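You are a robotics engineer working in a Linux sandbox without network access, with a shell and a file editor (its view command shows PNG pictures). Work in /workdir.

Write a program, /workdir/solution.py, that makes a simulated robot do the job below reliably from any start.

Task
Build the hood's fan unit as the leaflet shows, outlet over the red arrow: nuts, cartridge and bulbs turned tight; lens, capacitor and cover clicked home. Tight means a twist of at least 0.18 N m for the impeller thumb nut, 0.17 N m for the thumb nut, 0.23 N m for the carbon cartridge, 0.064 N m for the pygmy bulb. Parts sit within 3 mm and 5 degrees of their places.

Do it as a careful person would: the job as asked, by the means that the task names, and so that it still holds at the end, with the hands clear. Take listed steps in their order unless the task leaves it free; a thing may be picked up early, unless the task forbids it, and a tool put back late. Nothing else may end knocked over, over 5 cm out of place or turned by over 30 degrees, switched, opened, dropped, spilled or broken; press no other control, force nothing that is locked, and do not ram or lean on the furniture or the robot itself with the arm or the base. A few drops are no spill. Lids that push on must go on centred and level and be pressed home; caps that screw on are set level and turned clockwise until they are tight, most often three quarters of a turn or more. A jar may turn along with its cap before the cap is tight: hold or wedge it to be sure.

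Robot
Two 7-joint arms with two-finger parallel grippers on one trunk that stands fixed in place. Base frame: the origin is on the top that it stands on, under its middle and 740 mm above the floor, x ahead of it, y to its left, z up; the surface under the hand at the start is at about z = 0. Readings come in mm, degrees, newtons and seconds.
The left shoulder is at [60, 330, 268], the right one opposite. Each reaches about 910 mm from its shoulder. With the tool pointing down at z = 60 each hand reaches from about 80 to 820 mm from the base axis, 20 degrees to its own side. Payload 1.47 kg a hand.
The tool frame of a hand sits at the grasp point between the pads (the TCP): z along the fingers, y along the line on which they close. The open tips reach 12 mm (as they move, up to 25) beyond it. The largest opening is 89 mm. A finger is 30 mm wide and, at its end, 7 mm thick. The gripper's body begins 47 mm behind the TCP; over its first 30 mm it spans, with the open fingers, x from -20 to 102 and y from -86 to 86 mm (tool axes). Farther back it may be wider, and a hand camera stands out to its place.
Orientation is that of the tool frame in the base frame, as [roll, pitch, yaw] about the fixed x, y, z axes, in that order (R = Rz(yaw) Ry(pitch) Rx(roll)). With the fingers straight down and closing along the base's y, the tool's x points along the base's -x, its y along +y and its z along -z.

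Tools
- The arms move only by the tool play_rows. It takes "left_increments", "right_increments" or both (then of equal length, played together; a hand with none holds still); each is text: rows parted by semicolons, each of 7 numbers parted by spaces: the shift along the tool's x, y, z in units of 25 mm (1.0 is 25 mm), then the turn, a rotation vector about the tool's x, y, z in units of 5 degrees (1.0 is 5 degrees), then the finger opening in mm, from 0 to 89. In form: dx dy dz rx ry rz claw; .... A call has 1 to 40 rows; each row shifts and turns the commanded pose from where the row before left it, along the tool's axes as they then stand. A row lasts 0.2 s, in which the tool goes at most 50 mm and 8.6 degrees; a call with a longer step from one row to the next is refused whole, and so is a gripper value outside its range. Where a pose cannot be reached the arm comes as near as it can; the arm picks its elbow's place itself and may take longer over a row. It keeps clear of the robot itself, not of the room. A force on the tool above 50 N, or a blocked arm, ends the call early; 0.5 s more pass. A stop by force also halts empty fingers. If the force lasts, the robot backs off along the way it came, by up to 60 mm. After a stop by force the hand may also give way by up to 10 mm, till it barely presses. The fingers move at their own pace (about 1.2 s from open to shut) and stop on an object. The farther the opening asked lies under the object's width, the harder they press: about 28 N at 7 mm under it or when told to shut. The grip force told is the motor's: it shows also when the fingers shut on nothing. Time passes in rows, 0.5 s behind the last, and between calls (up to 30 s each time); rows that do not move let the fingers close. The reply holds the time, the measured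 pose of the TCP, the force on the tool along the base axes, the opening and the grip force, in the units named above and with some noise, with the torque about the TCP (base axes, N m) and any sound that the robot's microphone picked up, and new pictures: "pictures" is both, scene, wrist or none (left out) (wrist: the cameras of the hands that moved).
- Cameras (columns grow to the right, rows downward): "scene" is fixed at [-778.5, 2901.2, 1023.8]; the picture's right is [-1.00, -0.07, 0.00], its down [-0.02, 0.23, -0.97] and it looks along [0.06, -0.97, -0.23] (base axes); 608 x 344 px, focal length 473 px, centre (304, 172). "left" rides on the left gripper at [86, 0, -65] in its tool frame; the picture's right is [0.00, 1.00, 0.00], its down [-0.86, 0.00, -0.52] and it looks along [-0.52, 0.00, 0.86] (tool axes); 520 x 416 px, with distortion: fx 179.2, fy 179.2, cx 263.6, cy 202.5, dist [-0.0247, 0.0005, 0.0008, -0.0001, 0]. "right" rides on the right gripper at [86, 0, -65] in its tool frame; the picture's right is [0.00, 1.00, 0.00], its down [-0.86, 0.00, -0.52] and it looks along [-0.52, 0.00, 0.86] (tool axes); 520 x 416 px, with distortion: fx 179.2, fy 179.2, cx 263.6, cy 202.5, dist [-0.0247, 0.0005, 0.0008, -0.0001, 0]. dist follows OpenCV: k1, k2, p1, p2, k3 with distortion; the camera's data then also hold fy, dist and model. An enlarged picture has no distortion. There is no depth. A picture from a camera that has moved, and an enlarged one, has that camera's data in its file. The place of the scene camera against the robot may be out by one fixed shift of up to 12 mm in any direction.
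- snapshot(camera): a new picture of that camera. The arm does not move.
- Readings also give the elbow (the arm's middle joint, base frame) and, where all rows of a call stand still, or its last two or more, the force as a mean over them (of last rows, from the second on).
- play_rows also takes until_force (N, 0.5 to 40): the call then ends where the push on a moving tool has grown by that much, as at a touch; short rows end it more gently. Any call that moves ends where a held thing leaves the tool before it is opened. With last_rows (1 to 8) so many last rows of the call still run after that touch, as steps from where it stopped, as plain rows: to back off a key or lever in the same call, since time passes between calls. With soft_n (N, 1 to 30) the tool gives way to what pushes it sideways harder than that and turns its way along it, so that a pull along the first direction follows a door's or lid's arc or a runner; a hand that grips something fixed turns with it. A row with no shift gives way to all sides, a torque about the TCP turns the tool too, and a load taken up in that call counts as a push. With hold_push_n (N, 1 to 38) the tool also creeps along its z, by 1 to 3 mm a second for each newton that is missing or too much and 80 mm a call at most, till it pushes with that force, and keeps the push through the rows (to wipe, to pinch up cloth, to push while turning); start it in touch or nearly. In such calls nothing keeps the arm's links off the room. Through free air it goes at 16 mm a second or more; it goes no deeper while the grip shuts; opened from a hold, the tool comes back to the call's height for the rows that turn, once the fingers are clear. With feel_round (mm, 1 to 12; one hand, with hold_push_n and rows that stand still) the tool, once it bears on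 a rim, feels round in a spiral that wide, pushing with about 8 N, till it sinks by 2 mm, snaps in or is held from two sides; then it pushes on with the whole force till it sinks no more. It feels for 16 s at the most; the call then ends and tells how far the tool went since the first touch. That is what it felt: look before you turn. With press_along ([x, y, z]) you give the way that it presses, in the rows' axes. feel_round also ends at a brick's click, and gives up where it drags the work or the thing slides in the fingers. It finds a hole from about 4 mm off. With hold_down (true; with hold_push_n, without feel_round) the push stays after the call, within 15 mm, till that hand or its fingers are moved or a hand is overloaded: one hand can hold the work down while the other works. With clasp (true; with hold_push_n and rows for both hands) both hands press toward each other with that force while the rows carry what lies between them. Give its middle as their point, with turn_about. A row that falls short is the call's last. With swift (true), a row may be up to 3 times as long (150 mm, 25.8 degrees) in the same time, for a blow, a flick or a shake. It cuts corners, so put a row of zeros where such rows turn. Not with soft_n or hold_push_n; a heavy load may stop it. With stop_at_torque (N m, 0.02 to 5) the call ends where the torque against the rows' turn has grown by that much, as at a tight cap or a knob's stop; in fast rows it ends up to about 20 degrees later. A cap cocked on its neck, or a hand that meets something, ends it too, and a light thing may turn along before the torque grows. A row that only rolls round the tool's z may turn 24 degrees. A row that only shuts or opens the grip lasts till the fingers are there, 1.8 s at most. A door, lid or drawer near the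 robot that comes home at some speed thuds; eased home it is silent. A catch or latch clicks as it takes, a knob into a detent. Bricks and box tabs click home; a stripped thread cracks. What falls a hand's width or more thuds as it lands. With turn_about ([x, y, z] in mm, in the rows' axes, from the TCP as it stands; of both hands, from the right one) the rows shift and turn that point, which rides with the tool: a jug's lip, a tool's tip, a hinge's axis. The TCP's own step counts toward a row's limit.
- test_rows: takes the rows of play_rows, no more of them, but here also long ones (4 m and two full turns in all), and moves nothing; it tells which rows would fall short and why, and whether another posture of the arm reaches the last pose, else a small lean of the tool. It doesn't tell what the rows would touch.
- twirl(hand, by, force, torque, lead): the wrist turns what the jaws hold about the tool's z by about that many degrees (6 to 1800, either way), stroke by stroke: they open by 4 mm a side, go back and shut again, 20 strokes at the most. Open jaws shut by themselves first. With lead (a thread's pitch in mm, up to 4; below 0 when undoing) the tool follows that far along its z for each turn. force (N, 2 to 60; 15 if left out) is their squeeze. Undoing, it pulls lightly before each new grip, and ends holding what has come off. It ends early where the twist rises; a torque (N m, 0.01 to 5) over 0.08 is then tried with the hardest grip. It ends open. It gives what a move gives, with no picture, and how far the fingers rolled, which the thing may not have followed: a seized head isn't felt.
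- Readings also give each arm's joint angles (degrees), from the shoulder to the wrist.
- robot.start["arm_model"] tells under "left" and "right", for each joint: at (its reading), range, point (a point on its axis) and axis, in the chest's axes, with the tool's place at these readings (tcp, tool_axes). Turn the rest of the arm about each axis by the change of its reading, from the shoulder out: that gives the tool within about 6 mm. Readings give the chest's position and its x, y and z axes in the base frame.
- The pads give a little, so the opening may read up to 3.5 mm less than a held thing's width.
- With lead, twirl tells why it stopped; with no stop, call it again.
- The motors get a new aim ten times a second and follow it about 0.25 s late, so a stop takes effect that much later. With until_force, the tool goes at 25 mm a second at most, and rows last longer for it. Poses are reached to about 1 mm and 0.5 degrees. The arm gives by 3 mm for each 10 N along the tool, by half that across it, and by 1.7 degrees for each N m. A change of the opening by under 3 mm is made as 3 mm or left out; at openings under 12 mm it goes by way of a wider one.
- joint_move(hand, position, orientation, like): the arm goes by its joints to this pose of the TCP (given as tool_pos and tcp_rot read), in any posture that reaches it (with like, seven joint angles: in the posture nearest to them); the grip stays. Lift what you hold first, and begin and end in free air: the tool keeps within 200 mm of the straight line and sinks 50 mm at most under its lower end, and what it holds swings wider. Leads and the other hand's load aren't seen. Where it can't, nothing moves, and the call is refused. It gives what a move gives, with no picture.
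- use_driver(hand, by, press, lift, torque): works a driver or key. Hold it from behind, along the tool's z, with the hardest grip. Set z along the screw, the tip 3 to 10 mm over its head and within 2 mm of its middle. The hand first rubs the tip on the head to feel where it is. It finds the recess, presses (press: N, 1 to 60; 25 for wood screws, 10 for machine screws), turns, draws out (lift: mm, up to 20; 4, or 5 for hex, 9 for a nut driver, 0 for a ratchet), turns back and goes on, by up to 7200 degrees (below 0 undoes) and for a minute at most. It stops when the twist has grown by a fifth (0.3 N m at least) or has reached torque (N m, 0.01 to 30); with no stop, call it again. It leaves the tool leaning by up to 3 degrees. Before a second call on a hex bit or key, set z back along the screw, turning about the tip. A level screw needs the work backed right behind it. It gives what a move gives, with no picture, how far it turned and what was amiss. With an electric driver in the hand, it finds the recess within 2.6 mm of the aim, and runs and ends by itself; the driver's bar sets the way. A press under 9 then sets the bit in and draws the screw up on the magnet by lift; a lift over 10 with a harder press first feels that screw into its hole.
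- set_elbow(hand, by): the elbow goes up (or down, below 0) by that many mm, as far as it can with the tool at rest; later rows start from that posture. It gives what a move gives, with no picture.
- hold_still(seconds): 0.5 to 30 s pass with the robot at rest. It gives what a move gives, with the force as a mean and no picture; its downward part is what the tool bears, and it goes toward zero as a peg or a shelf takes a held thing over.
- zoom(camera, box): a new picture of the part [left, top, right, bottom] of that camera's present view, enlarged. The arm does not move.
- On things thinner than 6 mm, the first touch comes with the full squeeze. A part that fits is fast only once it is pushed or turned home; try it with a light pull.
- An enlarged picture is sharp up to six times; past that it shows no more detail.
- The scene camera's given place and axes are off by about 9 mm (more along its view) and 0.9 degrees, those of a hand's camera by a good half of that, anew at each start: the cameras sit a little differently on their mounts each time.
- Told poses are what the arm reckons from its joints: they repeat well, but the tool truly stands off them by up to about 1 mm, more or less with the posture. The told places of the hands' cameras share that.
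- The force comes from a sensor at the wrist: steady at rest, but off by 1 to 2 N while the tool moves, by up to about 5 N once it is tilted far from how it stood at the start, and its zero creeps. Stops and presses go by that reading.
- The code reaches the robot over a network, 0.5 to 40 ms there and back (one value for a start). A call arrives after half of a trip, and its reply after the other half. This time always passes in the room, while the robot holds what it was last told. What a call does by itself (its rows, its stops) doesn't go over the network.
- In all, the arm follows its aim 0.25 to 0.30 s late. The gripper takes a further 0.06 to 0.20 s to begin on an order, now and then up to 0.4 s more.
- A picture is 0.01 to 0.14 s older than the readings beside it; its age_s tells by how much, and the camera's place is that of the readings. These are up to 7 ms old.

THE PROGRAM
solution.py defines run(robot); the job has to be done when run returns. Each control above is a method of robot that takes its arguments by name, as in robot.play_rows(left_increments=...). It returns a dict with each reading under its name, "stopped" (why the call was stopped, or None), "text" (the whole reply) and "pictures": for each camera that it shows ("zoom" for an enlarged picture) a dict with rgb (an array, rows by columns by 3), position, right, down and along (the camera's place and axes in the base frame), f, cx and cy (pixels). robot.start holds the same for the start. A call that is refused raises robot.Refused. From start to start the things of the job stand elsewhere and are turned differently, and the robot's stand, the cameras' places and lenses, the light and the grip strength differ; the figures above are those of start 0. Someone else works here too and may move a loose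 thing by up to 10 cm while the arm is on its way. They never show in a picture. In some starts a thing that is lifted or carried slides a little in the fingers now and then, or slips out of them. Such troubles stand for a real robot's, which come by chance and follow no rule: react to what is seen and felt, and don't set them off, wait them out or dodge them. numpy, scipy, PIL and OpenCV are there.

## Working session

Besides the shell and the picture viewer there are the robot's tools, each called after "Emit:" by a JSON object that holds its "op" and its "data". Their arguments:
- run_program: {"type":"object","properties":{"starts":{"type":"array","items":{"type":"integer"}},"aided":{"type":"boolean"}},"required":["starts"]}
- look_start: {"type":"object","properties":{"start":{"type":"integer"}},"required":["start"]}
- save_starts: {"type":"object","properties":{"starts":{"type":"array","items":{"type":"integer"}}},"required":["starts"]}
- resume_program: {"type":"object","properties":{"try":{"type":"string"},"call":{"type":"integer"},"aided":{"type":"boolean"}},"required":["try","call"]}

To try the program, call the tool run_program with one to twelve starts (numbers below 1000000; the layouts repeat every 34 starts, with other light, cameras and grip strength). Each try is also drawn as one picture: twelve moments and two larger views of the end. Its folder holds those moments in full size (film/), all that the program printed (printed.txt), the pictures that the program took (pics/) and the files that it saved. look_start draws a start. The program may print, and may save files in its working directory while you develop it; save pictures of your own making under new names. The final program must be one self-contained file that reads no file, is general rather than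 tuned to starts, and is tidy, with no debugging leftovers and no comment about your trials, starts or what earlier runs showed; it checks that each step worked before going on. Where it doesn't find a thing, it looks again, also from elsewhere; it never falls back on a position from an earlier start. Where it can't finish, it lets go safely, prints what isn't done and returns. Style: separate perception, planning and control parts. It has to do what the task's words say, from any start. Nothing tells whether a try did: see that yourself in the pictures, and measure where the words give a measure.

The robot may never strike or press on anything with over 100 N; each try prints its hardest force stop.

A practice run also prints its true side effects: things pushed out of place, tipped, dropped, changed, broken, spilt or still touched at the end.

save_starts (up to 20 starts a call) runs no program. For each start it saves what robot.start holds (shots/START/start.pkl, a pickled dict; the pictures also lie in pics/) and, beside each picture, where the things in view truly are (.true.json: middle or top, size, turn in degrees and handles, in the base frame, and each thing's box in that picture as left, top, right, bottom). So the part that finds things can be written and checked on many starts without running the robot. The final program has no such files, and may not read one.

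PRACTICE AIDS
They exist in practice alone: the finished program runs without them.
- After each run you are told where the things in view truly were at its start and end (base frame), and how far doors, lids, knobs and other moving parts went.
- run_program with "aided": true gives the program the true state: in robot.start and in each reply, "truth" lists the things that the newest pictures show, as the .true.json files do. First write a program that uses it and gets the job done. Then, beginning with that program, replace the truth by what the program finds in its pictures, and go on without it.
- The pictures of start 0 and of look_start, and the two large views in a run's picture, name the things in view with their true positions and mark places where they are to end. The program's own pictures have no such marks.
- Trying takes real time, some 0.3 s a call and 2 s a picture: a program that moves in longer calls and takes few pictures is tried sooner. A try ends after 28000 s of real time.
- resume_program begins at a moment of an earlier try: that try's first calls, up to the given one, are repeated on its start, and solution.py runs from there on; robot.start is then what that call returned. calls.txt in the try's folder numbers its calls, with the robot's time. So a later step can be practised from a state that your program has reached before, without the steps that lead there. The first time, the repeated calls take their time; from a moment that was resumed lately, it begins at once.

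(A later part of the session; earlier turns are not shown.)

```bash
cd /workdir && cat src/c_perception.py
```

```text
# =============================================================================
# Perception: fitting the models' edges to pictures
# =============================================================================

HUES = {"wood": (0, 0), "beige": (-0.11, -0.12), "grey": (-0.18, -0.25), "blue": (-0.5, -0.62),
        "yellow": (0.02, 0.62), "orange": (0.4, 0.12), "red": (0.55, -0.2)}   # red-green and green-blue, from the wood's


@dataclass
class Eye:
    """What has been learnt about a hand's camera."""
    mount: np.ndarray = field(default_factory=pose)                                # how it sits off its told place
    wood: np.ndarray = field(default_factory=lambda: np.array([0.18, 0.29]))       # the table's hue in its pictures

    def learn_wood(self, pictures):
        hues = np.concatenate([picture.hues()[::5, ::5, :2].reshape(-1, 2) for picture in pictures])
        for reach in (0.16, 0.1, 0.06):
            self.wood = np.median(hues[np.linalg.norm(hues - self.wood, axis=1) < reach], axis=0)


class Picture:
    """An undistorted picture. `blinds` are the parts of the robot that may stand in its way."""

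    def __init__(self, data, eye, blinds):
        u, _, v = np.linalg.svd(np.array([data["right"], data["down"], data["along"]]).T)
        self.told = pose(data["position"], u @ v)
        self.eye, self.blinds = eye, blinds
        self.rgb, self.focal = np.asarray(data["rgb"]), data["f"]
        self.centre = np.array([data["cx"], data["cy"]]) - 0.5
        self.size = np.array(self.rgb.shape[1::-1])

    @property
    def camera(self):
        return self.told @ self.eye.mount

    @cached_property
    def tones(self):
        return cv2.GaussianBlur(np.sqrt(self.rgb.astype(np.float32) / 255 + 0.01), (0, 0), 0.9)

    def hues(self):
        """Red against green, green against blue, and brightness, as logarithms."""
        r, g, b = cv2.split(np.log(cv2.GaussianBlur(self.rgb.astype(np.float32), (0, 0), 1.2) + 6))
        return np.dstack([r - g, g - b, (r + g + b) / 3])

    @cached_property
    def colours(self):
        """A mask for each named colour."""
        hues = self.hues()
        nearest = np.argmin([np.sum((hues[..., :2] - np.float32(self.eye.wood + hue)) ** 2, -1) for hue in HUES.values()], 0)
        masks = {name: nearest == i for i, name in enumerate(HUES)}
        light = hues[..., 2] - np.median(hues[masks["wood"], 2] if masks["wood"].mean() > 0.05 else hues[..., 2] - 0.3)
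        masks["dark"] = masks["grey"] & (light < -0.3) | (nearest < 3) & (light < -0.55)
        masks["pale"] = (masks["grey"] + 0.5 * masks["beige"]) * (light > -0.35)
        masks["table"] = masks["wood"] + 0.5 * masks["beige"]
        masks["any"] = np.ones_like(masks["wood"])
        return {name: np.uint8(255.0 * mask) for name, mask in masks.items()}

    def meet(self, pixels, height):
        """Where the rays through some pixels come down to a height."""
        rays = np.c_[(pixels - self.centre) / self.focal, np.ones(len(pixels))] @ self.camera[:3, :3].T
        return self.camera[:3, 3] + rays * (self.camera[2, 3] - height) / np.maximum(-rays[:, 2:], 0.1)

    def uncovered(self, things):
        """A mask of the pixels that show none of the things."""
        grid = np.stack(np.meshgrid(*(np.arange(2, size, 5) for size in self.size)), -1)
        ground = self.meet(grid.reshape(-1, 2), 0.0)
        free = np.ones(len(ground), bool)
        for thing in things:
            free[free] = ~thing.hides(ground[free], self.camera[:3, 3], 2.0)
        return cv2.resize(np.uint8(255 * free.reshape(grid.shape[:2])), tuple(self.size), interpolation=cv2.INTER_NEAREST)

    def project(self, points):
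        """Pixels and depths of points in the base frame."""
        local = apply(inverse(self.camera), points)
        depth = local[..., 2]
        return local[..., :2] / np.maximum(depth, 1.0)[..., None] * self.focal + self.centre, depth

    def shows(self, points, others=(), margin=1.0):
        """Which points lie in the picture, with neither the robot nor one of `others` in front."""
        pixels, depth = self.project(points)
        shown = (depth > 20) & (pixels > 3).all(1) & (pixels < self.size - 4).all(1)
        for thing in (*self.blinds, *others):
            if not thing.part.shape.clear and shown.any():
                shown[shown] = ~thing.hides(points[shown], self.camera[:3, 3], margin)
        return shown

    def edge_peaks(self, pixels, normals, reach, count=4):
        """Offsets and strengths of the strongest edges along each normal."""
        steps = np.arange(-reach - 1, reach + 1.01, 0.5)
        tangents = normals[:, ::-1] * [-1, 1]
        profile = 0
        for aside in (-1.5, 0, 1.5):
            grid = (pixels[:, None] + steps[:, None] * normals[:, None] + aside * tangents[:, None]).astype(np.float32)
            profile = profile + cv2.remap(self.tones, grid, None, cv2.INTER_LINEAR, None, cv2.BORDER_REPLICATE) / 3
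        slope = np.linalg.norm(profile[:, 2:] - profile[:, :-2], axis=2)
        before, here, after = slope[:, :-2], slope[:, 1:-1], slope[:, 2:]
        strengths = np.where((here > before) & (here >= after), here, 0)
        offsets = steps[2:-2] + 0.25 * (before - after) / np.minimum(before - 2 * here + after, -1e-9)
        best = np.argsort(-strengths, axis=1)[:, :count]
        return np.take_along_axis(offsets, best, 1), np.take_along_axis(strengths, best, 1)


def visible_edges(picture, things, others):
    """Points and tangents, in the base frame, of the edges of `things` that the picture should show."""
    eye, found = picture.camera[:3, 3], []
    for thing in things:
        points, tangents = thing.part.shape.edges(apply(inverse(thing.frame), eye))
        points, tangents = apply(thing.frame, points), tangents @ thing.frame[:3, :3].T
        shown = picture.shows(points, others)
        shown &= np.linalg.norm(np.cross(tangents, unit(points - eye)), axis=1) > 0.3
        for blind in things:
            if not blind.part.shape.clear and shown.any():
                shown[shown] = ~blind.hides(points[shown], eye, -0.15)
        found.append((points[shown], tangents[shown]))
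    return np.concatenate([f[0] for f in found]), np.concatenate([f[1] for f in found])


@dataclass
class Fit:
    motion: np.ndarray   # takes the things from where they were thought to be to where they are seen
    support: float       # share of the expected edge points that were found
    points: int          # number of expected edge points


LEVEL = np.array([1.0, 1.0, 0.0, 0.0, 0.0, 0.0])
YAW = np.array([0.0, 0.0, 0.0, 0.0, 0.0, 1.0])
FAINTNESS = 0.75   # share of a clear thing's edges that show at best
FINE = (1.2, 0.8, 0.5, 0.4, 0.3, 0.3)
COARSE = (7, 6, 5, 4, 3, 2, *FINE)
SEARCH = (6, 5, 4, 3, 2.5, 2, 1.5, 1.2, 1.2)


def fit_edges(pictures, things, pivot, freedom, spreads=FINE, others=(), mount_freedom=np.zeros(6)):
    """Move `things` as one body until their edges lie on those in the pictures.

    `freedom` tells by how much they may be off along and about the axes of `pivot`, and
    `mount_freedom` the same for the camera. Edges are sought within each of `spreads` in turn.
    """
    sigma = np.maximum(np.r_[freedom, mount_freedom], 1e-4)
    state, mount, edges = np.zeros(12), pictures[0].eye.mount, {}
    motion, found, expected = pose(), 0, 0
    for step, spread in enumerate(spreads):
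        normal, pull = np.diag(sigma ** -2.0), -state * sigma ** -2.0
        moved, found, expected = motion @ pivot, 0, 0
        for picture in pictures:
            if step in (0, len(spreads) - 4):
                points, tangents = visible_edges(picture, [Thing(t.part, motion @ t.frame) for t in things], others)
                edges[picture] = apply(inverse(motion), points), tangents @ motion[:3, :3]
            points, tangents = apply(motion, edges[picture][0]), edges[picture][1] @ motion[:3, :3].T
            if len(points) < 3:
                continue
            camera = picture.camera
            pixels, depth = picture.project(points)
            normals = unit(picture.project(points + 0.1 * tangents)[0] - pixels)[:, ::-1] * [-1, 1]
            scale = picture.focal / np.maximum(depth, 20)
            window = np.maximum(0.6 * spread * scale, 0.8)
            offsets, strengths = picture.edge_peaks(pixels, normals, int(min(40, 2.5 * window.max() + 1)))
            weights = np.minimum(strengths, 0.04) * (strengths > 0.008) * np.exp(-0.5 * (offsets / window[:, None]) ** 2)
            total = weights.sum(1)
            error = (weights * offsets).sum(1) / (total + 1e-9)
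            weight = 0.2 * total / (total + 0.01) / window ** 2
            outward = np.einsum("ij,ij->i", normals, pixels - picture.centre) / picture.focal
            gradient = np.c_[normals, -outward] * scale[:, None] @ camera[:3, :3].T
            jacobian = np.hstack([sign * block @ frame[:3, :3] for sign, frame in ((1, moved), (-1, camera))
                                  for block in (gradient, np.radians(np.cross(points - frame[:3, 3], gradient)))])
            normal += jacobian.T @ (jacobian * weight[:, None])
            pull += jacobian.T @ (weight * error)
            found, expected = found + np.sum(total > 0.008), expected + len(points)
        state += np.linalg.solve(normal, pull) * (1.3 if spread > 1 else 1.0)
        motion = pivot @ twist(state[:6]) @ inverse(pivot)
        if mount_freedom.any():
            pictures[0].eye.mount = mount @ twist(state[6:])
    return Fit(motion, found / max(expected, 1) / (FAINTNESS if things[0].part.shape.clear else 1), expected)


# =============================================================================
# Perception: finding things on the table
# =============================================================================

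CELL, STOREY, HIGHEST_CHARTED = 3.0, 6.0, 135.0


def spread_out(points, count):
    """So many of the points, each as far as can be from those before it."""
    chosen, distance = [], np.linalg.norm(points - points.mean(0), axis=1) + 1e6
    while len(chosen) < min(count, len(points)):
        chosen.append(points[distance.argmax()])
        distance = np.minimum(distance, np.linalg.norm(points - chosen[-1], axis=1))
    return np.array(chosen)


@lru_cache(maxsize=None)
def template(part, rest):
    """A part at rest, from above: points that show each of its colours, and points just outside its outline."""
    back, surface = inverse(part.rests[rest]), apply(part.rests[rest], part.shape.surface)
    step, margin = 1.0 + part.shape.reach / 200, 5.0 + part.shape.reach / 40
    axes = [np.arange(low - 2 * margin, high + 2 * margin, step) for low, high in zip(surface.min(0)[:2], surface.max(0))]
    tops = np.stack(np.meshgrid(*axes, [0.0]), -1)[:, :, 0]
    for z in np.arange(1, surface[:, 2].max(), 2 * step):
        tops[part.shape.distance(apply(back, (tops * [1, 1, 0] + z * Z).reshape(-1, 3))).reshape(tops.shape[:2]) < 0, 2] = z
    depth = step * ndimage.distance_transform_edt(tops[..., 2])
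    gap, nearest = ndimage.distance_transform_edt(tops[..., 2] == 0, step, return_indices=True)
    tops[..., 2] = tops[(*nearest, 2)]
    low = tops[..., 2] < HIGHEST_CHARTED
    main, *others = part.colours
    flat = tops.reshape(-1, 3)
    inside = {main: np.r_[spread_out(tops[low & (depth > 1.9) & (depth < 5)], 32), spread_out(tops[low & (depth > 2.9)], 16)]}
    for colour in others:
        points = flat[part.shape.solids[part.colours[colour]].distance(apply(back, flat)) < -0.1]
        inside[colour] = spread_out(points[points[:, 2] > points[:, 2].max() - 1], 16)
    return inside, spread_out(tops[low & (np.abs(gap - margin) < step)], 36)


class Chart:
    """The table from above: which share of the pictures shows a colour at each cell and height.

    `table` and `region` are pairs of corners. Neither the known things count, nor the room beyond the table.
    """

    def __init__(self, pictures, table, region=None):
        self.pictures, self.table, self.border = pictures, np.array(table, float), 90
        low, high = np.clip(table if region is None else region, *table)
        self.corner = low - self.border * CELL
        self.size = ((high - low) / CELL).astype(int) + 2 * self.border + 1
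        self.masks = [picture.uncovered(picture.blinds) for picture in pictures]
        self.known, self.counts = [], {}

    def add(self, things):
        self.masks = [mask & picture.uncovered(things) for picture, mask in zip(self.pictures, self.masks)]
        self.known, self.counts = [*self.known, *things], {}

    def places(self, cells):
        return self.corner + CELL * np.asarray(cells)

    def cells(self, places):
        return np.round((places[..., :2] - self.corner) / CELL).astype(int).clip(0, self.size - 1)

    def count(self, colour, storey):
        """The colour's share at each cell; for "any", whether the cell is seen."""
        if (colour, storey) not in self.counts:
            total, seen, height = np.zeros(self.size, np.float32), np.zeros(self.size, np.float32), storey * STOREY
            for picture, mask in zip(self.pictures, self.masks):
                eye, view = picture.camera[:3, 3], picture.meet(picture.size * [[0, 0], [0, 1], [1, 0], [1, 1]], height)
                table = self.table + (eye[:2] - self.table) * height / eye[2]
                low, high = self.cells(np.clip([view.min(0)[:2], view.max(0)[:2]], *table))
                if (high > low).all() and eye[2] > height + 20:
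                    lens = np.c_[np.diag([picture.focal, picture.focal, 0])[:, :2], [*picture.centre, 1]]
                    plane = np.c_[CELL * np.eye(4)[:, [1, 0]], [*self.places(low), height, 1]]
                    for sums, image in ((total, picture.colours[colour] & mask), (seen, mask)):
                        sums[low[0]:high[0], low[1]:high[1]] += cv2.warpPerspective(
                            image, lens @ inverse(picture.camera)[:3] @ plane, tuple((high - low)[::-1]),
                            flags=cv2.INTER_LINEAR | cv2.WARP_INVERSE_MAP)
            self.counts[colour, storey] = np.float16(total / np.maximum(seen, 255))
        return self.counts[colour, storey]

    def shares(self, colour, points, cells):
        """The colour's share at each of the points, as seen from each of the cells."""
        offsets = np.round(points[:, :2] / CELL).astype(int) @ [self.size[1], 1]
        storeys = np.round(points[:, 2] / STOREY).astype(int)
        return np.array([self.count(colour, storey).take(cells + offset) for offset, storey in zip(offsets, storeys)],
                        np.float32)

    def wooden_top(self):
        """Two corners of the largest stretch of wood."""
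        wood = ndimage.binary_opening(self.count("wood", 0) > 0.5, iterations=3)
        labels = ndimage.label(wood)[0]
        cells = np.argwhere(labels == np.bincount(labels[wood]).argmax())
        return self.places([cells.min(0) + 2, cells.max(0) - 2])

    def guesses(self, part, rest, floor, count):
        """The poses at which the colours best match a part in this rest, with their scores."""
        def shown(colour, points, unseen):
            return self.shares(colour, points, live) + unseen * (1 - self.shares("any", points, live))

        inside, ring = template(part, rest)
        main, ground = next(iter(inside)), "pale" if floor else "table"
        reach = np.linalg.norm(ring[:, :2], axis=1).max()
        stride = 1 + int(reach / 130)
        grid = np.stack(np.meshgrid(*(np.arange(self.border, size - self.border, stride) for size in self.size)), -1)
        cells = grid.reshape(-1, 2) @ [self.size[1], 1]
        span = 360 / (len(part.symmetry) if abs(part.rests[rest][2, 2]) > 0.9 else 1)
        found = []
        for yaw in np.arange(0, span, np.clip(np.degrees(4.5 / reach), 2, 15)):
            frame = shift(z=floor) @ turn(Z, yaw)
            live = cells[self.shares(main, apply(frame, inside[main][-5:]), cells).mean(0) > 0.3]
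            shares = [shown(colour, apply(frame, points), 0.2).mean(0) for colour, points in inside.items()]
            score = np.prod(shares, 0) ** (1 / len(shares))
            live, score = live[score > 0.3], score[score > 0.3]
            score *= np.max([shown(ground, apply(frame, ring * [1, 1, up]), 0.75) for up in (0, 1)], 0).mean(0) ** 2
            found.append(np.c_[score, self.places(np.transpose(np.divmod(live, self.size[1]))), np.full(len(live), yaw)])
        found, best = np.concatenate(found), []
        while len(best) < count and len(found):
            score, x, y, yaw = found[found[:, 0].argmax()]
            best.append((score, shift(x, y, floor) @ turn(Z, yaw) @ part.rests[rest], (x, y)))
            turned = (np.abs(wrap(found[:, 3] - yaw, span)) > 35) & (sum(math.dist((x, y), b[2]) < reach for b in best) < 4)
            found = found[(np.hypot(found[:, 1] - x, found[:, 2] - y) > 0.8 * reach) | turned]
        return [entry[:2] for entry in best]


def overlap(first, second):
    """Whether two things claim the same part of the table."""
    if np.linalg.norm(first.middle - second.middle) > first.part.shape.reach + second.part.shape.reach:
        return False
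    return any((b.part.shape.distance(apply(inverse(b.frame), a.surface())) < 0).mean() > 0.25
               for a, b in ((first, second), (second, first)))


def locate(pictures, thing, doubt, spreads, others=()):
    """Slide a thing on its floor until it matches the pictures. Returns the fit."""
    pictures = [picture for picture in pictures if picture.shows(thing.surface()[::20]).any()] or pictures[:1]
    spins_freely = thing.part.symmetry is ROUND and abs(thing.frame[2, 2]) > 0.9
    freedom = doubt * LEVEL + YAW * (not spins_freely) * np.degrees(doubt / min(thing.part.shape.reach, 60))
    fit = fit_edges(pictures, [thing], pose(thing.middle), freedom, spreads, others)
    thing.frame = fit.motion @ thing.frame
    return fit


def colour_share(pictures, colour, thing, others):
    """The share of a thing's upper half that shows in a colour; None if it is mostly out of sight."""
    points = thing.surface()
    points = points[points[:, 2] > thing.middle[2]]
    points, seen = points[::1 + len(points) // 150], []
    for picture in pictures:
        columns, rows = np.round(picture.project(points[picture.shows(points, others)])[0].T).astype(int)
        seen.extend(picture.colours[colour][rows, columns] / 255)
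    return np.mean(seen) if len(seen) > 0.4 * len(points) else None


def sightings(chart, part, count=1, floor=0.0):
    """Likely places for a part that the known things leave free, as (merit, thing), best first."""
    tries = 4 * count + 3
    guesses = [guess for rest in range(len(part.rests)) for guess in chart.guesses(part, rest, floor, tries + 4)]
    if part is BULB:
        frames = [thing.frame @ nest for thing in chart.known if thing.part is HOLDER for nest in NESTS]
        guesses += [((colour_share(chart.pictures, "pale", Thing(BULB, frame), chart.known) or 0) ** 2, frame) for frame in frames]
    guesses = [(score, Thing(part, frame)) for score, frame in sorted(guesses, key=lambda guess: -guess[0])]
    guesses = [(score, thing) for score, thing in guesses if not any(overlap(thing, other) for other in chart.known)]
    rated = []
    for score, thing in guesses[:tries]:
        fit = locate(chart.pictures, thing, 4, SEARCH, chart.known)
        rated.append((score * fit.support * fit.points / (fit.points + 8), thing))
    return sorted(rated, key=lambda entry: -entry[0])


def end_hues(picture, thing, others):
    """How far from the wood's toward blue the hue is on the thing's nearer end and on its farther end."""
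    shape, hues, found = thing.part.shape, picture.hues(), []
    eye = apply(inverse(thing.frame), picture.camera[:3, 3])
    face = 0.8 * shape.high[:2] * np.stack(np.meshgrid(*[np.linspace(-1, 1, 9)] * 2), -1).reshape(-1, 2)
    face = face[shape.distance(np.c_[face, np.full(len(face), shape.middle[2])]) < -2.3]
    ends = sorted((0.0, shape.high[2]), key=lambda z: abs(z - eye[2]))
    for z, other in (ends, ends[::-1]):
        points = np.c_[face, np.full(len(face), z)]
        passing = points + (points - eye) * (other - z) / (z - eye[2])
        points = apply(thing.frame, points[(np.abs(passing[:, :2]) > shape.high[:2] + 3).any(1)])
        behind = picture.meet(picture.project(points)[0], 0.0) if shape.clear else points
        columns, rows = np.round(picture.project(points[picture.shows(behind, others, 4.0)])[0].T).astype(int)
        found.append(picture.eye.wood.sum() - np.median(hues[rows, columns, :2].sum(1)) if len(rows) > 12 else np.nan)
    return found


def uprightness(picture, thing, others):
    """From -1 to 1: whether a lens or a capacitor has its top where it is thought to be.

    The lens tints the table more where it is seen through its closed top; the capacitor's top isn't blue.
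    """
    facing = unit(picture.camera[:3, 3] - thing.middle) @ thing.frame[:3, 2]
    near, far = end_hues(picture, thing, others)
    top_is_near = (near - far + 0.11) / 0.08 if thing.part.shape.clear else (0.6 - near) / 0.3
    return np.sign(facing) * np.clip(np.nan_to_num(top_is_near), -1, 1) * (abs(facing) > 0.35)


# =============================================================================
# Perception: what stands where
# =============================================================================

CONVINCING = 0.27        # merit of a sighting
WORK_AREA = 625.0        # how far from the plate parts are sought
NEIGHBOURHOOD = 200.0    # how far from its last place a part is sought first
CLUTTER_HEIGHT = 42.0    # taken for whatever isn't known


class World:
    def __init__(self, fixtures):
        self.fixtures, self.table = fixtures, np.array([(-150, -900), (850, 1100)])
        self.plate, self.loose, self.clutter = None, [], np.empty((0, 3))
        self.mounted = {}   # for each seat, the part's pose in the plate's frame

    def assembly(self):
        mounted = [Thing(seat.part, self.plate.frame @ frame) for seat, frame in self.mounted.items()]
        return [self.plate, *mounted] if self.plate else []

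    def mount(self, thing, seat):
        """Count a part as fitted."""
        spin = heading(thing.frame[:2, 0]) - heading((self.plate.frame @ seat.frame)[:2, 0])
        self.loose.remove(thing)
        self.mounted[seat] = seat.frame @ turn(Z, spin)

    def things(self, *without):
        return [thing for thing in (*self.assembly(), *self.loose, *self.fixtures) if thing not in without]

    def room(self, *without):
        return Room(np.concatenate([self.clutter, *(thing.surface() for thing in self.things(*without))]))

    def missing(self):
        """The parts of the stock whose place isn't known, with their number."""
        return Counter({part: count for group in STOCK for part, count in group.items()}) - Counter(
            thing.part for thing in self.things())

    def find_plate(self, pictures):
        self.table = Chart(pictures, self.table).wooden_top()
        found = sightings(Chart(pictures, self.table, self.table + [[150], [-150]]), PLATE)
        log("plate sighted", [(round(m, 2), t.middle.round()) for m, t in found[:2]])
        self.plate = found[0][1] if found else None

    def follow_plate(self, pictures):
        """Search for the plate if it isn't seen in its place, and take over its pose if it has moved."""
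        def match(frame):
            self.plate.frame = frame
            fit = fit_edges(pictures, self.assembly(), frame, 5 * LEVEL + 3 * YAW, (9, 8, *SEARCH), self.loose)
            log("plate match", (fit.motion @ frame - before)[:2, 3], fit.support, fit.points)
            return fit.support, fit.motion @ frame

        before = self.plate.frame
        matches = [match(before)]
        if matches[0][0] < 0.6:
            chart = Chart(pictures, self.table, before[:2, 3] + [[-130], [130]])
            matches += [match(thing.frame) for _, thing in sightings(chart, PLATE)[:3]]
        support, frame = max(matches, key=lambda entry: entry[0])
        moved = np.linalg.norm(apply(frame, PLATE.shape.surface) - apply(before, PLATE.shape.surface), axis=1).max()
        self.plate.frame = frame if support > 0.45 and moved > 3.5 else before

    def find_on_guide(self, pictures, thing, seat):
        """Measure how far a part has gone down its guide. Returns whether it was seen there."""
        goal, best = self.plate.frame @ seat.frame, (0.0, None)
        goal = goal @ turn(Z, heading(thing.frame[:2, 0]) - heading(goal[:2, 0]))
        for height in np.arange(0, seat.entry + 3, 4):
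            trial = Thing(thing.part, shift(z=height) @ goal)
            fit = fit_edges(pictures, [trial], trial.frame, [0.5, 0.5, 2.5, 0, 0, 0], (3, 2, 1.5, *FINE), self.things(thing))
            log("on guide", height, (fit.motion @ trial.frame - goal)[:3, 3], fit.support, fit.points)
            if fit.support > best[0] + 0.05:
                best = fit.support, fit.motion @ trial.frame
            if best[0] > 0.75:
                break
        if best[0] > 0.45:
            thing.frame = best[1]
        return best[0] > 0.45

    def confirm(self, pictures, thing, doubt, spreads):
        """Refine a thing's place. Returns whether it is there, or None if the pictures don't tell."""
        others, before = self.things(thing), thing.frame
        fit = locate(pictures, thing, doubt, spreads, others)
        bare = colour_share(pictures, "wood", thing, others)
        log("confirm", thing.part.name, (thing.frame - before)[:2, 3], fit.support, fit.points, bare)
        there = None if bare is None else bool(bare < 0.5 and fit.support > 0.36)
        if not there:
            thing.frame = before
        return there

    def review(self, pictures, place=None):
        """Forget the things that have gone, and search for those that are missing: round a place, or everywhere."""
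        middle, reach = (self.plate.middle, WORK_AREA) if place is None else (place, NEIGHBOURHOOD)
        for thing in [thing for thing in self.loose if np.abs(thing.middle - middle)[:2].max() < reach]:
            if self.confirm(pictures, thing, 4, SEARCH) is False:
                self.loose.remove(thing)
        chart = Chart(pictures, self.table, middle[:2] + [[-reach], [reach]])
        chart.add(self.things())
        for group in STOCK:
            missing, found = self.missing(), []
            seen = [entry for part in group if part in missing for entry in sightings(chart, part, missing[part])]
            log("sighted", [(t.part.name, round(float(m), 2), *t.middle[:2].round().tolist()) for m, t in seen if m > 0.2])
            for merit, thing in sorted(seen, key=lambda entry: -entry[0]):
                if merit > CONVINCING and thing.part in self.missing() and not any(overlap(thing, other) for other in found):
                    found.append(thing)
                    self.loose.append(thing)
            chart.add(found)
        if place is None:
            self.clutter = self.unexplained(chart)

    def unexplained(self, chart):
        """Points that stand for what is on the table but isn't known."""
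        odd = ndimage.binary_opening(chart.count("any", 2) - chart.count("table", 2) > 0.7, np.ones((2, 2)))
        places = chart.places(2 * np.argwhere(odd[::2, ::2]))
        known = cKDTree(np.concatenate([thing.surface()[:, :2] for thing in self.things()]))
        places = places[(known.query(places)[0] > 22) & (np.clip(places, *(self.table + [[25], [-25]])) == places).all(1)]
        return np.concatenate([np.c_[places, np.full(len(places), z)] for z in np.arange(CLUTTER_HEIGHT, 0, -14)])
```

```bash
cd /workdir && cat src/d_kinematics.py src/e_planning.py
```

```text
# =============================================================================
# Planning: postures of an arm
# =============================================================================

def rotations(axis, angles):
    """Rotation matrices about one axis for an array of angles."""
    k = np.cross(np.eye(3), axis)
    a = np.radians(angles)[..., None, None]
    return np.eye(3) + np.sin(a) * k + (1 - np.cos(a)) * (k @ k)


def angle_about(axis, source, target):
    """The angle about `axis` that takes `source` nearest to `target`."""
    across = np.sum(source * target, -1) - (source @ axis) * (target @ axis)
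    return np.degrees(np.arctan2(np.cross(source, target) @ axis, across))


def two_turns(first, second, source, target, branch):
    """The angles about two square axes, `second` applied first, that take `source` to `target`."""
    a, b = target @ first, source @ second
    rest = np.sum(source * source, -1) - a ** 2 - b ** 2
    between = (a[..., None] * first + b[..., None] * second
               + (branch * np.sqrt(np.maximum(rest, 0)))[..., None] * np.cross(first, second))
    return angle_about(first, between, target), angle_about(second, source, between), rest > -1e-9


def rotate(matrices, vectors):
    return (matrices @ np.asarray(vectors)[..., None])[..., 0]


class Kinematics:
    """An arm with a ball shoulder, an elbow and a wrist whose last axis is set off.

    The wrist is only ever bent one way, since the joints have hardly a way into the other postures or out of them.
    """

    def __init__(self, model, chest):
        self.at, self.limits = np.array(model["at"]), np.array(model["range"])
        self.points, self.axes = apply(chest, model["point"]), unit(np.array(model["axis"]) @ chest[:3, :3].T)
        self.tool = chest @ pose(model["tcp"], np.array(model["tool_axes"]).T)
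        self.shoulder, self.limits[5, 0] = self.points[1], 0
        self.wrist_turns = np.arange(self.limits[6, 0] + 5, self.limits[6, 1] - 4, 2.5)

    def joint_points(self, joints):
        """A point on each joint's axis, and last the tool's pose."""
        frame, points = pose(), []
        for point, axis, angle in zip(self.points, self.axes, joints - self.at):
            points.append(apply(frame, point))
            frame = frame @ pose(point) @ turn(axis, angle) @ pose(-point)
        return np.array(points), frame @ self.tool

    def links(self, joints):
        """Points along the middle of the upper arm, with the bulge at its shoulder, and of the forearm."""
        def chain(*knots):
            return np.concatenate([np.linspace(a, b, int(np.linalg.norm(b - a) / 30) + 2) for a, b in zip(knots, knots[1:])])

        points, tool = self.joint_points(joints)
        bulge = rotations(self.axes[0], joints[0] - self.at[0]) @ self.axes[1] * np.sign(self.axes[0, 2])
        upper = chain(points[1], points[1] + 75 * bulge, (points[1] + points[2]) / 2 + 60 * bulge, points[2], points[1])
        return upper, chain(points[3], points[4], apply(tool, [0, 0, -235]))

    def postures(self, tools, like=None):
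        """For each pose of the tool: the easiest joint angles, or those most `like` some, and their cost."""
        a, at, shoulder, elbow, wrist = self.axes, self.at, self.shoulder, self.points[3], self.points[4]
        motion = (np.asarray(tools) @ inverse(self.tool))[:, None, None]
        last = rotations(a[6], at[6] - self.wrist_turns)[:, None]
        hand = motion[..., :3, :3] @ last
        centre = rotate(motion[..., :3, :3], self.points[6] + last @ (wrist - self.points[6])) + motion[..., :3, 3]

        upper, fore = shoulder - elbow, wrist - elbow
        radii = np.linalg.norm(np.cross([upper, fore], a[3]), axis=1)
        span = np.sum((centre - shoulder) ** 2, -1) - ((fore - upper) @ a[3]) ** 2
        cosine = (radii @ radii - span) / (2 * radii.prod())
        folded = angle_about(a[3], fore, upper)
        bend = folded - np.sign(folded) * np.degrees(np.arccos(np.clip(cosine, -1, 1)))
        forearm = rotations(a[3], bend)

        from_hand = rotate(np.swapaxes(hand, -1, -2), shoulder - centre)
        from_forearm = rotate(np.swapaxes(forearm, -1, -2), upper) - fore
        roll, nod, met = two_turns(a[4], a[5], from_hand, from_forearm, np.array([-1.0, 1.0]))
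        upper_arm = hand @ np.swapaxes(forearm @ rotations(a[4], roll) @ rotations(a[5], nod), -1, -2)

        options = []
        for branch in (-1.0, 1.0):
            swing, lift, _ = two_turns(a[0], a[1], a[2], upper_arm @ a[2], branch)
            rest = np.swapaxes(rotations(a[0], swing) @ rotations(a[1], lift), -1, -2) @ upper_arm
            spin = angle_about(a[2], a[3], rest @ a[3])
            changes = np.broadcast_arrays(swing, lift, spin, bend, roll, nod, (self.wrist_turns - at[6])[:, None])
            options.append(np.stack(changes, -1))
        middle = self.limits.mean(1)
        joints = middle + wrap(np.stack(options, -2) + at - middle)

        margin = np.minimum(joints - self.limits[:, 0], self.limits[:, 1] - joints)
        reached = (met & (np.abs(cosine) < 0.995))[..., None] & (margin > 4).all(-1)
        elbow_lean = np.abs(upper_arm @ a[3])[..., 2:]
        cost = (np.sum(np.maximum(1 - margin / 25, 0) ** 2, -1) * 4 + 6 * elbow_lean ** 2
                + (joints[..., 2] / 120) ** 2 + (joints[..., 4] / 100) ** 2
                + 40 * np.maximum(-cosine - 0.85, 0)[..., None])
        cost = np.where(reached, cost, np.inf).reshape(len(tools), -1)
        joints = joints.reshape(len(tools), -1, 7)
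        unlike = 0 if like is None else np.sum(((joints - like) / 30) ** 2, -1)
        best = np.arange(len(tools)), (cost + unlike).argmin(1)
        return joints[best], cost[best]


# =============================================================================
# Planning: grasps, regrasps and routes
# =============================================================================

HANDS = ("left", "right")
LINK_RADIUS = 55.0
SAFE_HEIGHT = 290.0      # of the TCP, over everything
SURVEY_HEIGHT = 450.0    # of the camera
SURVEYS = [(340, {"right": (-640, -400, -160), "left": (800, 560, 320, 80)}),   # the camera's x, and its y at each stop
           (440, {"right": (-520, -280, -40), "left": (680, 440, 200)})]
SLACK = 9.0              # by how much the fingers open to go round a screwed part
REGRASP_COST = 9.0
EASY_COST = 8.0
CRAMPED_COST = 22.0
SETBACK_COST = 7.0
HANDOVER_COST = 3.0
BLIND_COST = 5.0
SIDE = {"left": 1, "right": -1}
COLUMN = Part("arm base", Shape([Round(64, 0, 16), Round(58, 16, 320)]))
MAST = Part("camera mast", Shape([Round(50, 0, 72), Block((155, 56), 72, 114, (-40, 0)), Round(26, 114, 700, (-50, 0))]))


def downward(yaw, lean=0.0):
    """The tool pointing down with its camera toward `yaw`, leaning back from it by `lean`."""
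    return turn(Z, yaw) @ turn(Y, -lean) @ turn(X, 180)


@lru_cache(maxsize=None)
def hand_outline(opening):
    """The hand's corners, and points on its surface about a centimetre apart."""
    shape = hand_shape(opening)[0]
    return np.concatenate([solid.corners for solid in shape.solids]), thinned(shape.surface, 10)


def thinned(points, step):
    return points[np.unique(np.round(points / step), axis=0, return_index=True)[1]]


class Room:
    """What stands on the table, as points, for questions of clearance."""

    def __init__(self, points):
        self.points, self.tree = points, cKDTree(points)

    def hand_gap(self, tool, opening):
        """The least distance from the hand to anything that rises above its lowest corner."""
        shape = hand_shape(opening)[0]
        lowest = apply(tool, hand_outline(opening)[0])[:, 2].min()
        if lowest < 1.0:
            return 0.0
        local = apply(inverse(tool), self.points[self.points[:, 2] > lowest - 1.0])
        local = local[(local > shape.low - 15).all(1) & (local < shape.high + 15).all(1)]
        return min(shape.distance(local).min(), 15.0) if len(local) else 15.0

    def gap(self, points, most):
        return min(self.tree.query(points, distance_upper_bound=most)[0].min(), points[:, 2].min(), most)

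    def hides(self, point, eye):
        return self.gap(np.linspace(point, eye, 25)[4:], 5) < 5

    def free_spots(self):
        """The roomiest places on the right, in the middle and on the left."""
        grid = np.stack(np.meshgrid(np.arange(150, 500, 20.0), np.arange(-500, 700, 20.0)), -1).reshape(-1, 2)
        score = np.minimum(cKDTree(self.points[:, :2]).query(grid)[0], 130) - 0.05 * np.abs(grid[:, 0] - 380)
        return [grid[np.argmax(np.where((grid[:, 1] >= low) & (grid[:, 1] < high), score, -99))]
                for low, high in ((-500, -200), (-200, 0), (0, 250), (250, 600))]


@dataclass
class Hold:
    """One way to hold a part at one place."""
    hand: str
    grasp: Grasp
    frame: np.ndarray   # the part, spun to where the grasp suits
    cost: float

    @property
    def tool(self):
        return self.frame @ self.grasp.frame


@dataclass
class Sweep:
    """A hand over a screwed part, and the rolls about its own z between which it is free."""
    hand: str
    tool: np.ndarray
    first: float
    last: float
    cost: float

    def roll(self, tool):
        return heading((inverse(self.tool) @ tool)[:2, 0])


def parking(hand):
    """Where a hand waits, with the bulge of its shoulder turned away from the work."""
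    return shift(-410, SIDE[hand] * 600, 340) @ downward(SIDE[hand] * 150)


def viewpoint(hand, x, y, z=SURVEY_HEIGHT):
    """The tool's pose that has the camera at this place, looking down and a little toward the middle."""
    tool = downward(SIDE[hand] * 90, 12)
    return shift(*(np.array([x, y, z]) - apply(tool, CAMERA[:3, 3]))) @ tool


class Planner:
    def __init__(self, kinematics):
        self.kinematics = kinematics
        self.fixtures = [Thing(MAST, pose()), *(Thing(COLUMN, shift(*arm.shoulder[:2])) for arm in kinematics.values())]
        self.bases = cKDTree([arm.shoulder[:2] for arm in kinematics.values()])
        self.setbacks = []   # hands and poses at which something went wrong
        self.idle = {}       # the arm that waits while each hand works
        for hand, other in zip(HANDS, HANDS[::-1]):
            arm = kinematics[other]
            self.idle[hand] = cKDTree(np.concatenate(arm.links(arm.postures([parking(other)])[0][0])))

    def self_gap(self, hand, joints, tool):
        """How far the forearm and the hand keep from the rest of the robot."""
        upper, fore = self.kinematics[hand].links(joints)
        corners, skin = hand_outline(FULL_OPENING)
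        gripper = apply(tool, np.r_[corners, skin[::4]])
        bases = self.bases.query(gripper[:, :2])[0] - np.interp(gripper[:, 2], (80, 170), (79, 67))
        return min(self.idle[hand].query(fore)[0].min() - 2 * LINK_RADIUS, bases.min(),
                   *(tree.query(gripper)[0].min() - LINK_RADIUS for tree in (self.idle[hand], cKDTree(upper))))

    def spare_room(self, hand, joints, tool, room):
        """How far the arm keeps from the room and from the robot itself."""
        fore = self.kinematics[hand].links(joints)[1]
        return min(room.gap(fore[3:], LINK_RADIUS + 30) - LINK_RADIUS + 8, self.self_gap(hand, joints, tool), 30)

    def posture_costs(self, hand, tools, room, rise=0.0):
        """What it costs the arm to stand at each pose, and `rise` above it."""
        arm = self.kinematics[hand]
        costs = np.full(len(tools), np.inf)
        near = np.flatnonzero([np.linalg.norm(apply(t, [0, 0, -247]) - arm.shoulder) < 725 for t in tools])
        if len(near):
            tools = np.asarray(tools)[near]
            joints, cost = arm.postures(tools)
            if rise:
                cost = np.maximum(cost, arm.postures(shift(z=rise) @ tools)[1])
            for i in np.flatnonzero(np.isfinite(cost)):
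                spare = self.spare_room(hand, joints[i], tools[i], room)
                costs[near[i]] = cost[i] + (8 * (1 - spare / 30) ** 2 if spare > 6 else np.inf)
        return costs

    @staticmethod
    def crowding(room, tool, opening):
        gap = room.hand_gap(tool, opening)
        if gap > 1.5:
            gap = min(gap, room.hand_gap(shift(z=25) @ tool, opening))
        return 12 * (1 - gap / 15) ** 3 if gap > 1.5 else np.inf

    def holds(self, grasps, symmetry, frame, room, rise=40.0, in_view=None):
        """The best hold for each hand and grasp on a part at this place, if possible with a point in view."""
        best = {}
        for grasp in grasps:
            tools = frame @ np.array(symmetry) @ grasp.frame
            spins = np.flatnonzero((np.abs(tools[:, 2, 1]) < 0.55) & (tools[:, 2, 2] < -0.3))
            awkward = np.array([self.crowding(room, tool, grasp.opening) + 15 * abs(tool[2, 1]) for tool in tools[spins]])
            spins, awkward = spins[awkward < np.inf], awkward[awkward < np.inf]
            if in_view is not None:
                awkward += [BLIND_COST * room.hides(in_view, apply(tool, CAMERA[:3, 3]) + rise * Z) for tool in tools[spins]]
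            for hand in HANDS if len(spins) else ():
                costs = (grasp.cost + awkward + self.posture_costs(hand, tools[spins], room, rise)
                         + [SETBACK_COST * self.setbacks_near(hand, tool) for tool in tools[spins]])
                if costs.min() < np.inf:
                    best[hand, grasp] = Hold(hand, grasp, frame @ symmetry[spins[costs.argmin()]], costs.min())
        return best

    def setbacks_near(self, hand, tool):
        return sum(hand == other and math.dist(tool[:3, 3], failed[:3, 3]) < 25
                   and np.linalg.norm(rotation_vector(inverse(failed) @ tool)) < 25 for other, failed in self.setbacks)

    def stopovers(self, part, grasps, room):
        """The holds at each of the places where a part could be set down on its way."""
        found = []
        for spot, rest in itertools.product(room.free_spots(), part.rests):
            round_part = part.symmetry is ROUND and rest[2, 2] > 0.9
            for yaw in range(0, 1 if round_part else 360, 45):
                frame = shift(*spot) @ turn(Z, yaw) @ rest
                if room.gap(apply(frame, part.shape.surface[::5]) + 12 * Z, 12) >= 11.5:
                    found.append(self.holds(grasps, part.symmetry, frame, room))
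        return found

    def resting_place(self, part, hold, room):
        """A pose in which a part can be set down without a change of hold: a roomy one, or else where it was."""
        key = hold.hand, hold.grasp
        options = [holds[key] for holds in self.stopovers(part, [hold.grasp], room) if key in holds]
        return min(options, key=lambda option: option.cost, default=hold).frame

    def transfer(self, thing, goal, rise, room):
        """The next pick and place toward the goal: two holds, and whether the second is at the goal."""
        def cheapest(holds):
            return min([(hold.cost + onward[key][0], i, key) for i, (key, hold) in enumerate(holds.items())
                        if key in onward], default=(np.inf, 0, None))

        part = thing.part
        picks = self.holds(part.grasps, part.symmetry, thing.frame, room, in_view=thing.middle)
        if not any(hold.cost < EASY_COST for hold in picks.values()):
            picks |= self.holds(part.last_resorts, part.symmetry, thing.frame, room, in_view=thing.middle)
        goals = self.holds(part.grasps, part.symmetry, goal, room, rise)
        onward = {key: (hold.cost, hold) for key, hold in goals.items()}
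        if picks and goals and cheapest(picks)[0] > REGRASP_COST + EASY_COST:
            best = [hold.grasp for holds in (picks, goals) for hold in sorted(holds.values(), key=lambda hold: hold.cost)[:6]]
            stopovers = self.stopovers(part, dict.fromkeys(best + part.grasps * (len(part.rests) > 2)), room)
            for _ in range(3):
                for holds in stopovers:
                    rest = cheapest(holds)[0] + REGRASP_COST
                    for key, hold in holds.items():
                        if rest + hold.cost < onward.get(key, (np.inf,))[0]:
                            onward[key] = rest + hold.cost, hold
        key = cheapest(picks)[2]
        return key and (picks[key], onward[key][1], onward[key][1] is goals.get(key))

    def is_cramped(self, plate):
        """Whether the arms' bases leave no fair way to fit one of the parts, with the plate at this pose."""
        things = [Thing(PLATE, plate), *self.fixtures]
        for seat in STEPS:
            part, goal = seat.part, plate @ seat.frame
            if self.bases.query(goal[:2, 3])[0] < 200:
                room = Room(np.concatenate([thing.surface() for thing in things]))
                needs = [(part.grasps, part.symmetry), *[(pressing(part.shape.high[2]), ROUND)] * seat.clicks]
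                for grasps, symmetry in needs:
                    if not any(hold.cost < CRAMPED_COST for hold in self.holds(grasps, symmetry, goal, room).values()):
                        return True
            things.append(Thing(part, goal))
        return False

    def plate_shift(self, plate, room):
        """A short slide of the plate that gives all its seats room: the hold on it and the slide; or None."""
        def distance(slide):
            return self.bases.query([(slide @ plate.frame @ seat.frame)[:2, 3] for seat in STEPS])[0].min()

        slides = [shift(*polar(length, angle)) for length in (42, 34, 26) for angle in range(0, 360, 15)]
        slides = [slide for slide in slides if room.tree.query(apply(slide, plate.surface()))[0].min() > 8]
        whole = Room(np.r_[room.points, plate.surface()[plate.surface()[:, 2] > 45]])
        holds = self.holds(PLATE.grasps, PLATE.symmetry, plate.frame, whole)
        for slide in sorted(slides, key=distance, reverse=True)[:4]:
            after = self.holds(PLATE.grasps, PLATE.symmetry, slide @ plate.frame, room)
            options = [(holds[key].cost + after[key].cost, holds[key]) for key in holds if key in after]
            if options and not self.is_cramped(slide @ plate.frame):
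                return min(options, key=lambda option: option[0])[1], slide
        return None

    def wrist_centred(self, hand, tool):
        """The pose rolled about its own z until the wrist is in the middle of its range."""
        arm = self.kinematics[hand]
        tools = [tool @ turn(Z, roll) for roll in range(0, 360, 30)]
        joints, costs = arm.postures(tools)
        best = np.argmin(costs + np.abs(joints[:, 6]) / 100)
        return tools[best] @ turn(Z, -joints[best, 6] * np.sign(arm.axes[6] @ arm.tool[:3, 2]))

    def sweep(self, hand, tool, opening, room, rise):
        """The widest swing that a hand can make about the tool's z, or None."""
        middle, rolls = self.wrist_centred(hand, tool), np.arange(-150.0, 151.0, 10.0)
        tools = [middle @ turn(Z, roll) for roll in rolls]
        costs = self.posture_costs(hand, tools, room, rise)
        clear = [cost < 2 * EASY_COST and room.hand_gap(tool, opening) > 2.5 for tool, cost in zip(tools, costs)]
        runs = [[i for i, _ in run] for free, run in itertools.groupby(enumerate(clear), lambda pair: pair[1]) if free]
        run = max(runs, key=len, default=[])
        return Sweep(hand, middle, rolls[run[0]], rolls[run[-1]], np.mean(costs[run]) + 60 / len(run)) if len(run) > 4 else None

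    def calibration_sweep(self, hand, plate, room):
        """Where a hand can best turn about itself over the plate."""
        options = []
        for x, y in itertools.product((-110, 0, 110), (-90, 0, 90)):
            sweep = self.sweep(hand, pose(apply(plate.frame, [x, y, 155])) @ downward(0), FULL_OPENING, room, 100)
            if sweep:
                options.append((sweep.cost + np.hypot(x, y) / 100 + max(240 + sweep.first - sweep.last, 0) / 10, sweep))
        return min(options, key=lambda option: option[0], default=(0, None))[1]

    def lookouts(self, target, eyes, room):
        """For each place of the camera that is in reach: the cost, hand and pose that best show `target`."""
        found = []
        for eye in eyes:
            tools = [shift(*(eye - apply(downward(yaw), CAMERA[:3, 3]))) @ downward(yaw) for yaw in range(0, 360, 30)]
            slants = [(lambda p: p[:2] / p[2])(apply(inverse(tool @ CAMERA), target)) for tool in tools]
            tools = [tool for tool, (x, y) in zip(tools, slants)
                     if abs(x) < 0.5 and -0.75 < y < 0.2 and room.hand_gap(tool, FULL_OPENING) >= 15]
            options = [(cost + BLIND_COST * room.hides(target, eye), hand, tool) for hand in HANDS if tools
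                       for cost, tool in zip(self.posture_costs(hand, tools, room), tools) if cost < np.inf]
            found += sorted(options, key=lambda option: option[0])[:1]
        return sorted(found, key=lambda option: option[0])

    def clear_above(self, hand, tool):
        """A pose over `tool` that is high enough to pass everything, drawn away from the other arm as needed."""
        arm = self.kinematics[hand]
        middle = np.array([400, SIDE[hand] * 200])
        for share in np.arange(0, 1.01, 0.1):
            aside = share * (middle - tool[:2, 3])
            above = [shift(*aside, z) @ tool for z in np.arange(max(SAFE_HEIGHT - tool[2, 3], 0), -1, -30)[:4]]
            joints, costs = arm.postures(above)
            best = np.argmax(costs < costs.min() + 3)
            if costs[best] < EASY_COST and self.self_gap(hand, joints[best], above[best]) > 45:
                return above[best]
        return shift(*middle, SAFE_HEIGHT) @ downward(heading(tool[:2, 1]) + 90)

    def route(self, hand, start, joints, end, body, clearance, room):
        """Tool poses from `start` to `end`, as low as `body` (points in the tool frame) can pass; or None."""
        arm = self.kinematics[hand]
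        ends = np.array([start[:2, 3], end[:2, 3]]) - arm.shoulder[:2]
        if np.linalg.norm(rotation_vector(inverse(start) @ end)) + math.dist(*ends) < 5:
            return [end]
        if angle_between(*ends) > 115:
            return None
        steps = np.linspace(joints, arm.postures([end])[0][0], 16)
        headings = np.unwrap([heading(arm.joint_points(q)[1][:2, 1]) for q in steps], period=360)
        swept = headings[-1] - headings[0]
        yaw = swept + wrap(heading(end[:2, 1]) - heading(start[:2, 1]) - swept)
        lean = rotation_vector(inverse(turn(Z, yaw) @ start) @ end)

        shares = np.linspace(0, 1, int(max(math.dist(*ends) / 15, abs(yaw) / 6, np.linalg.norm(lean) / 6)) + 2)
        track = ends[0] + shares[:, None] * (ends[1] - ends[0])
        first, last = np.minimum(np.linalg.norm(ends, axis=1), 330)
        least = np.interp(shares, (0, 0.25, 0.75, 1), (first, max(first, last), max(first, last), last))
        track = arm.shoulder[:2] + unit(track) * np.maximum(np.linalg.norm(track, axis=1), least)[:, None]
        level = [shift(*at) @ turn(Z, s * yaw) @ pose(rotation=start[:3, :3]) @ twist(np.r_[0, 0, 0, s * lean])
                 for at, s in zip(track, shares)]
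        lowest = clearance - min(apply(tool, body)[:, 2].min() for tool in level)
        for height in max(min(start[2, 3], end[2, 3]), lowest) + np.arange(0, 280, 20):
            path = [shift(z=height) @ tool for tool in level]
            if (all(room.gap(apply(tool, body), 16) >= (16 if 0.1 < s < 0.9 else 8) for tool, s in zip(path, shares))
                    and self.forearm_passes(arm, path[::4], room)):
                return path + [end]
        return None

    @staticmethod
    def forearm_passes(arm, tools, room):
        joints, costs = arm.postures(tools)
        return all(room.gap(arm.links(q)[1][3:], LINK_RADIUS) >= LINK_RADIUS for q in joints[np.isfinite(costs)])
```

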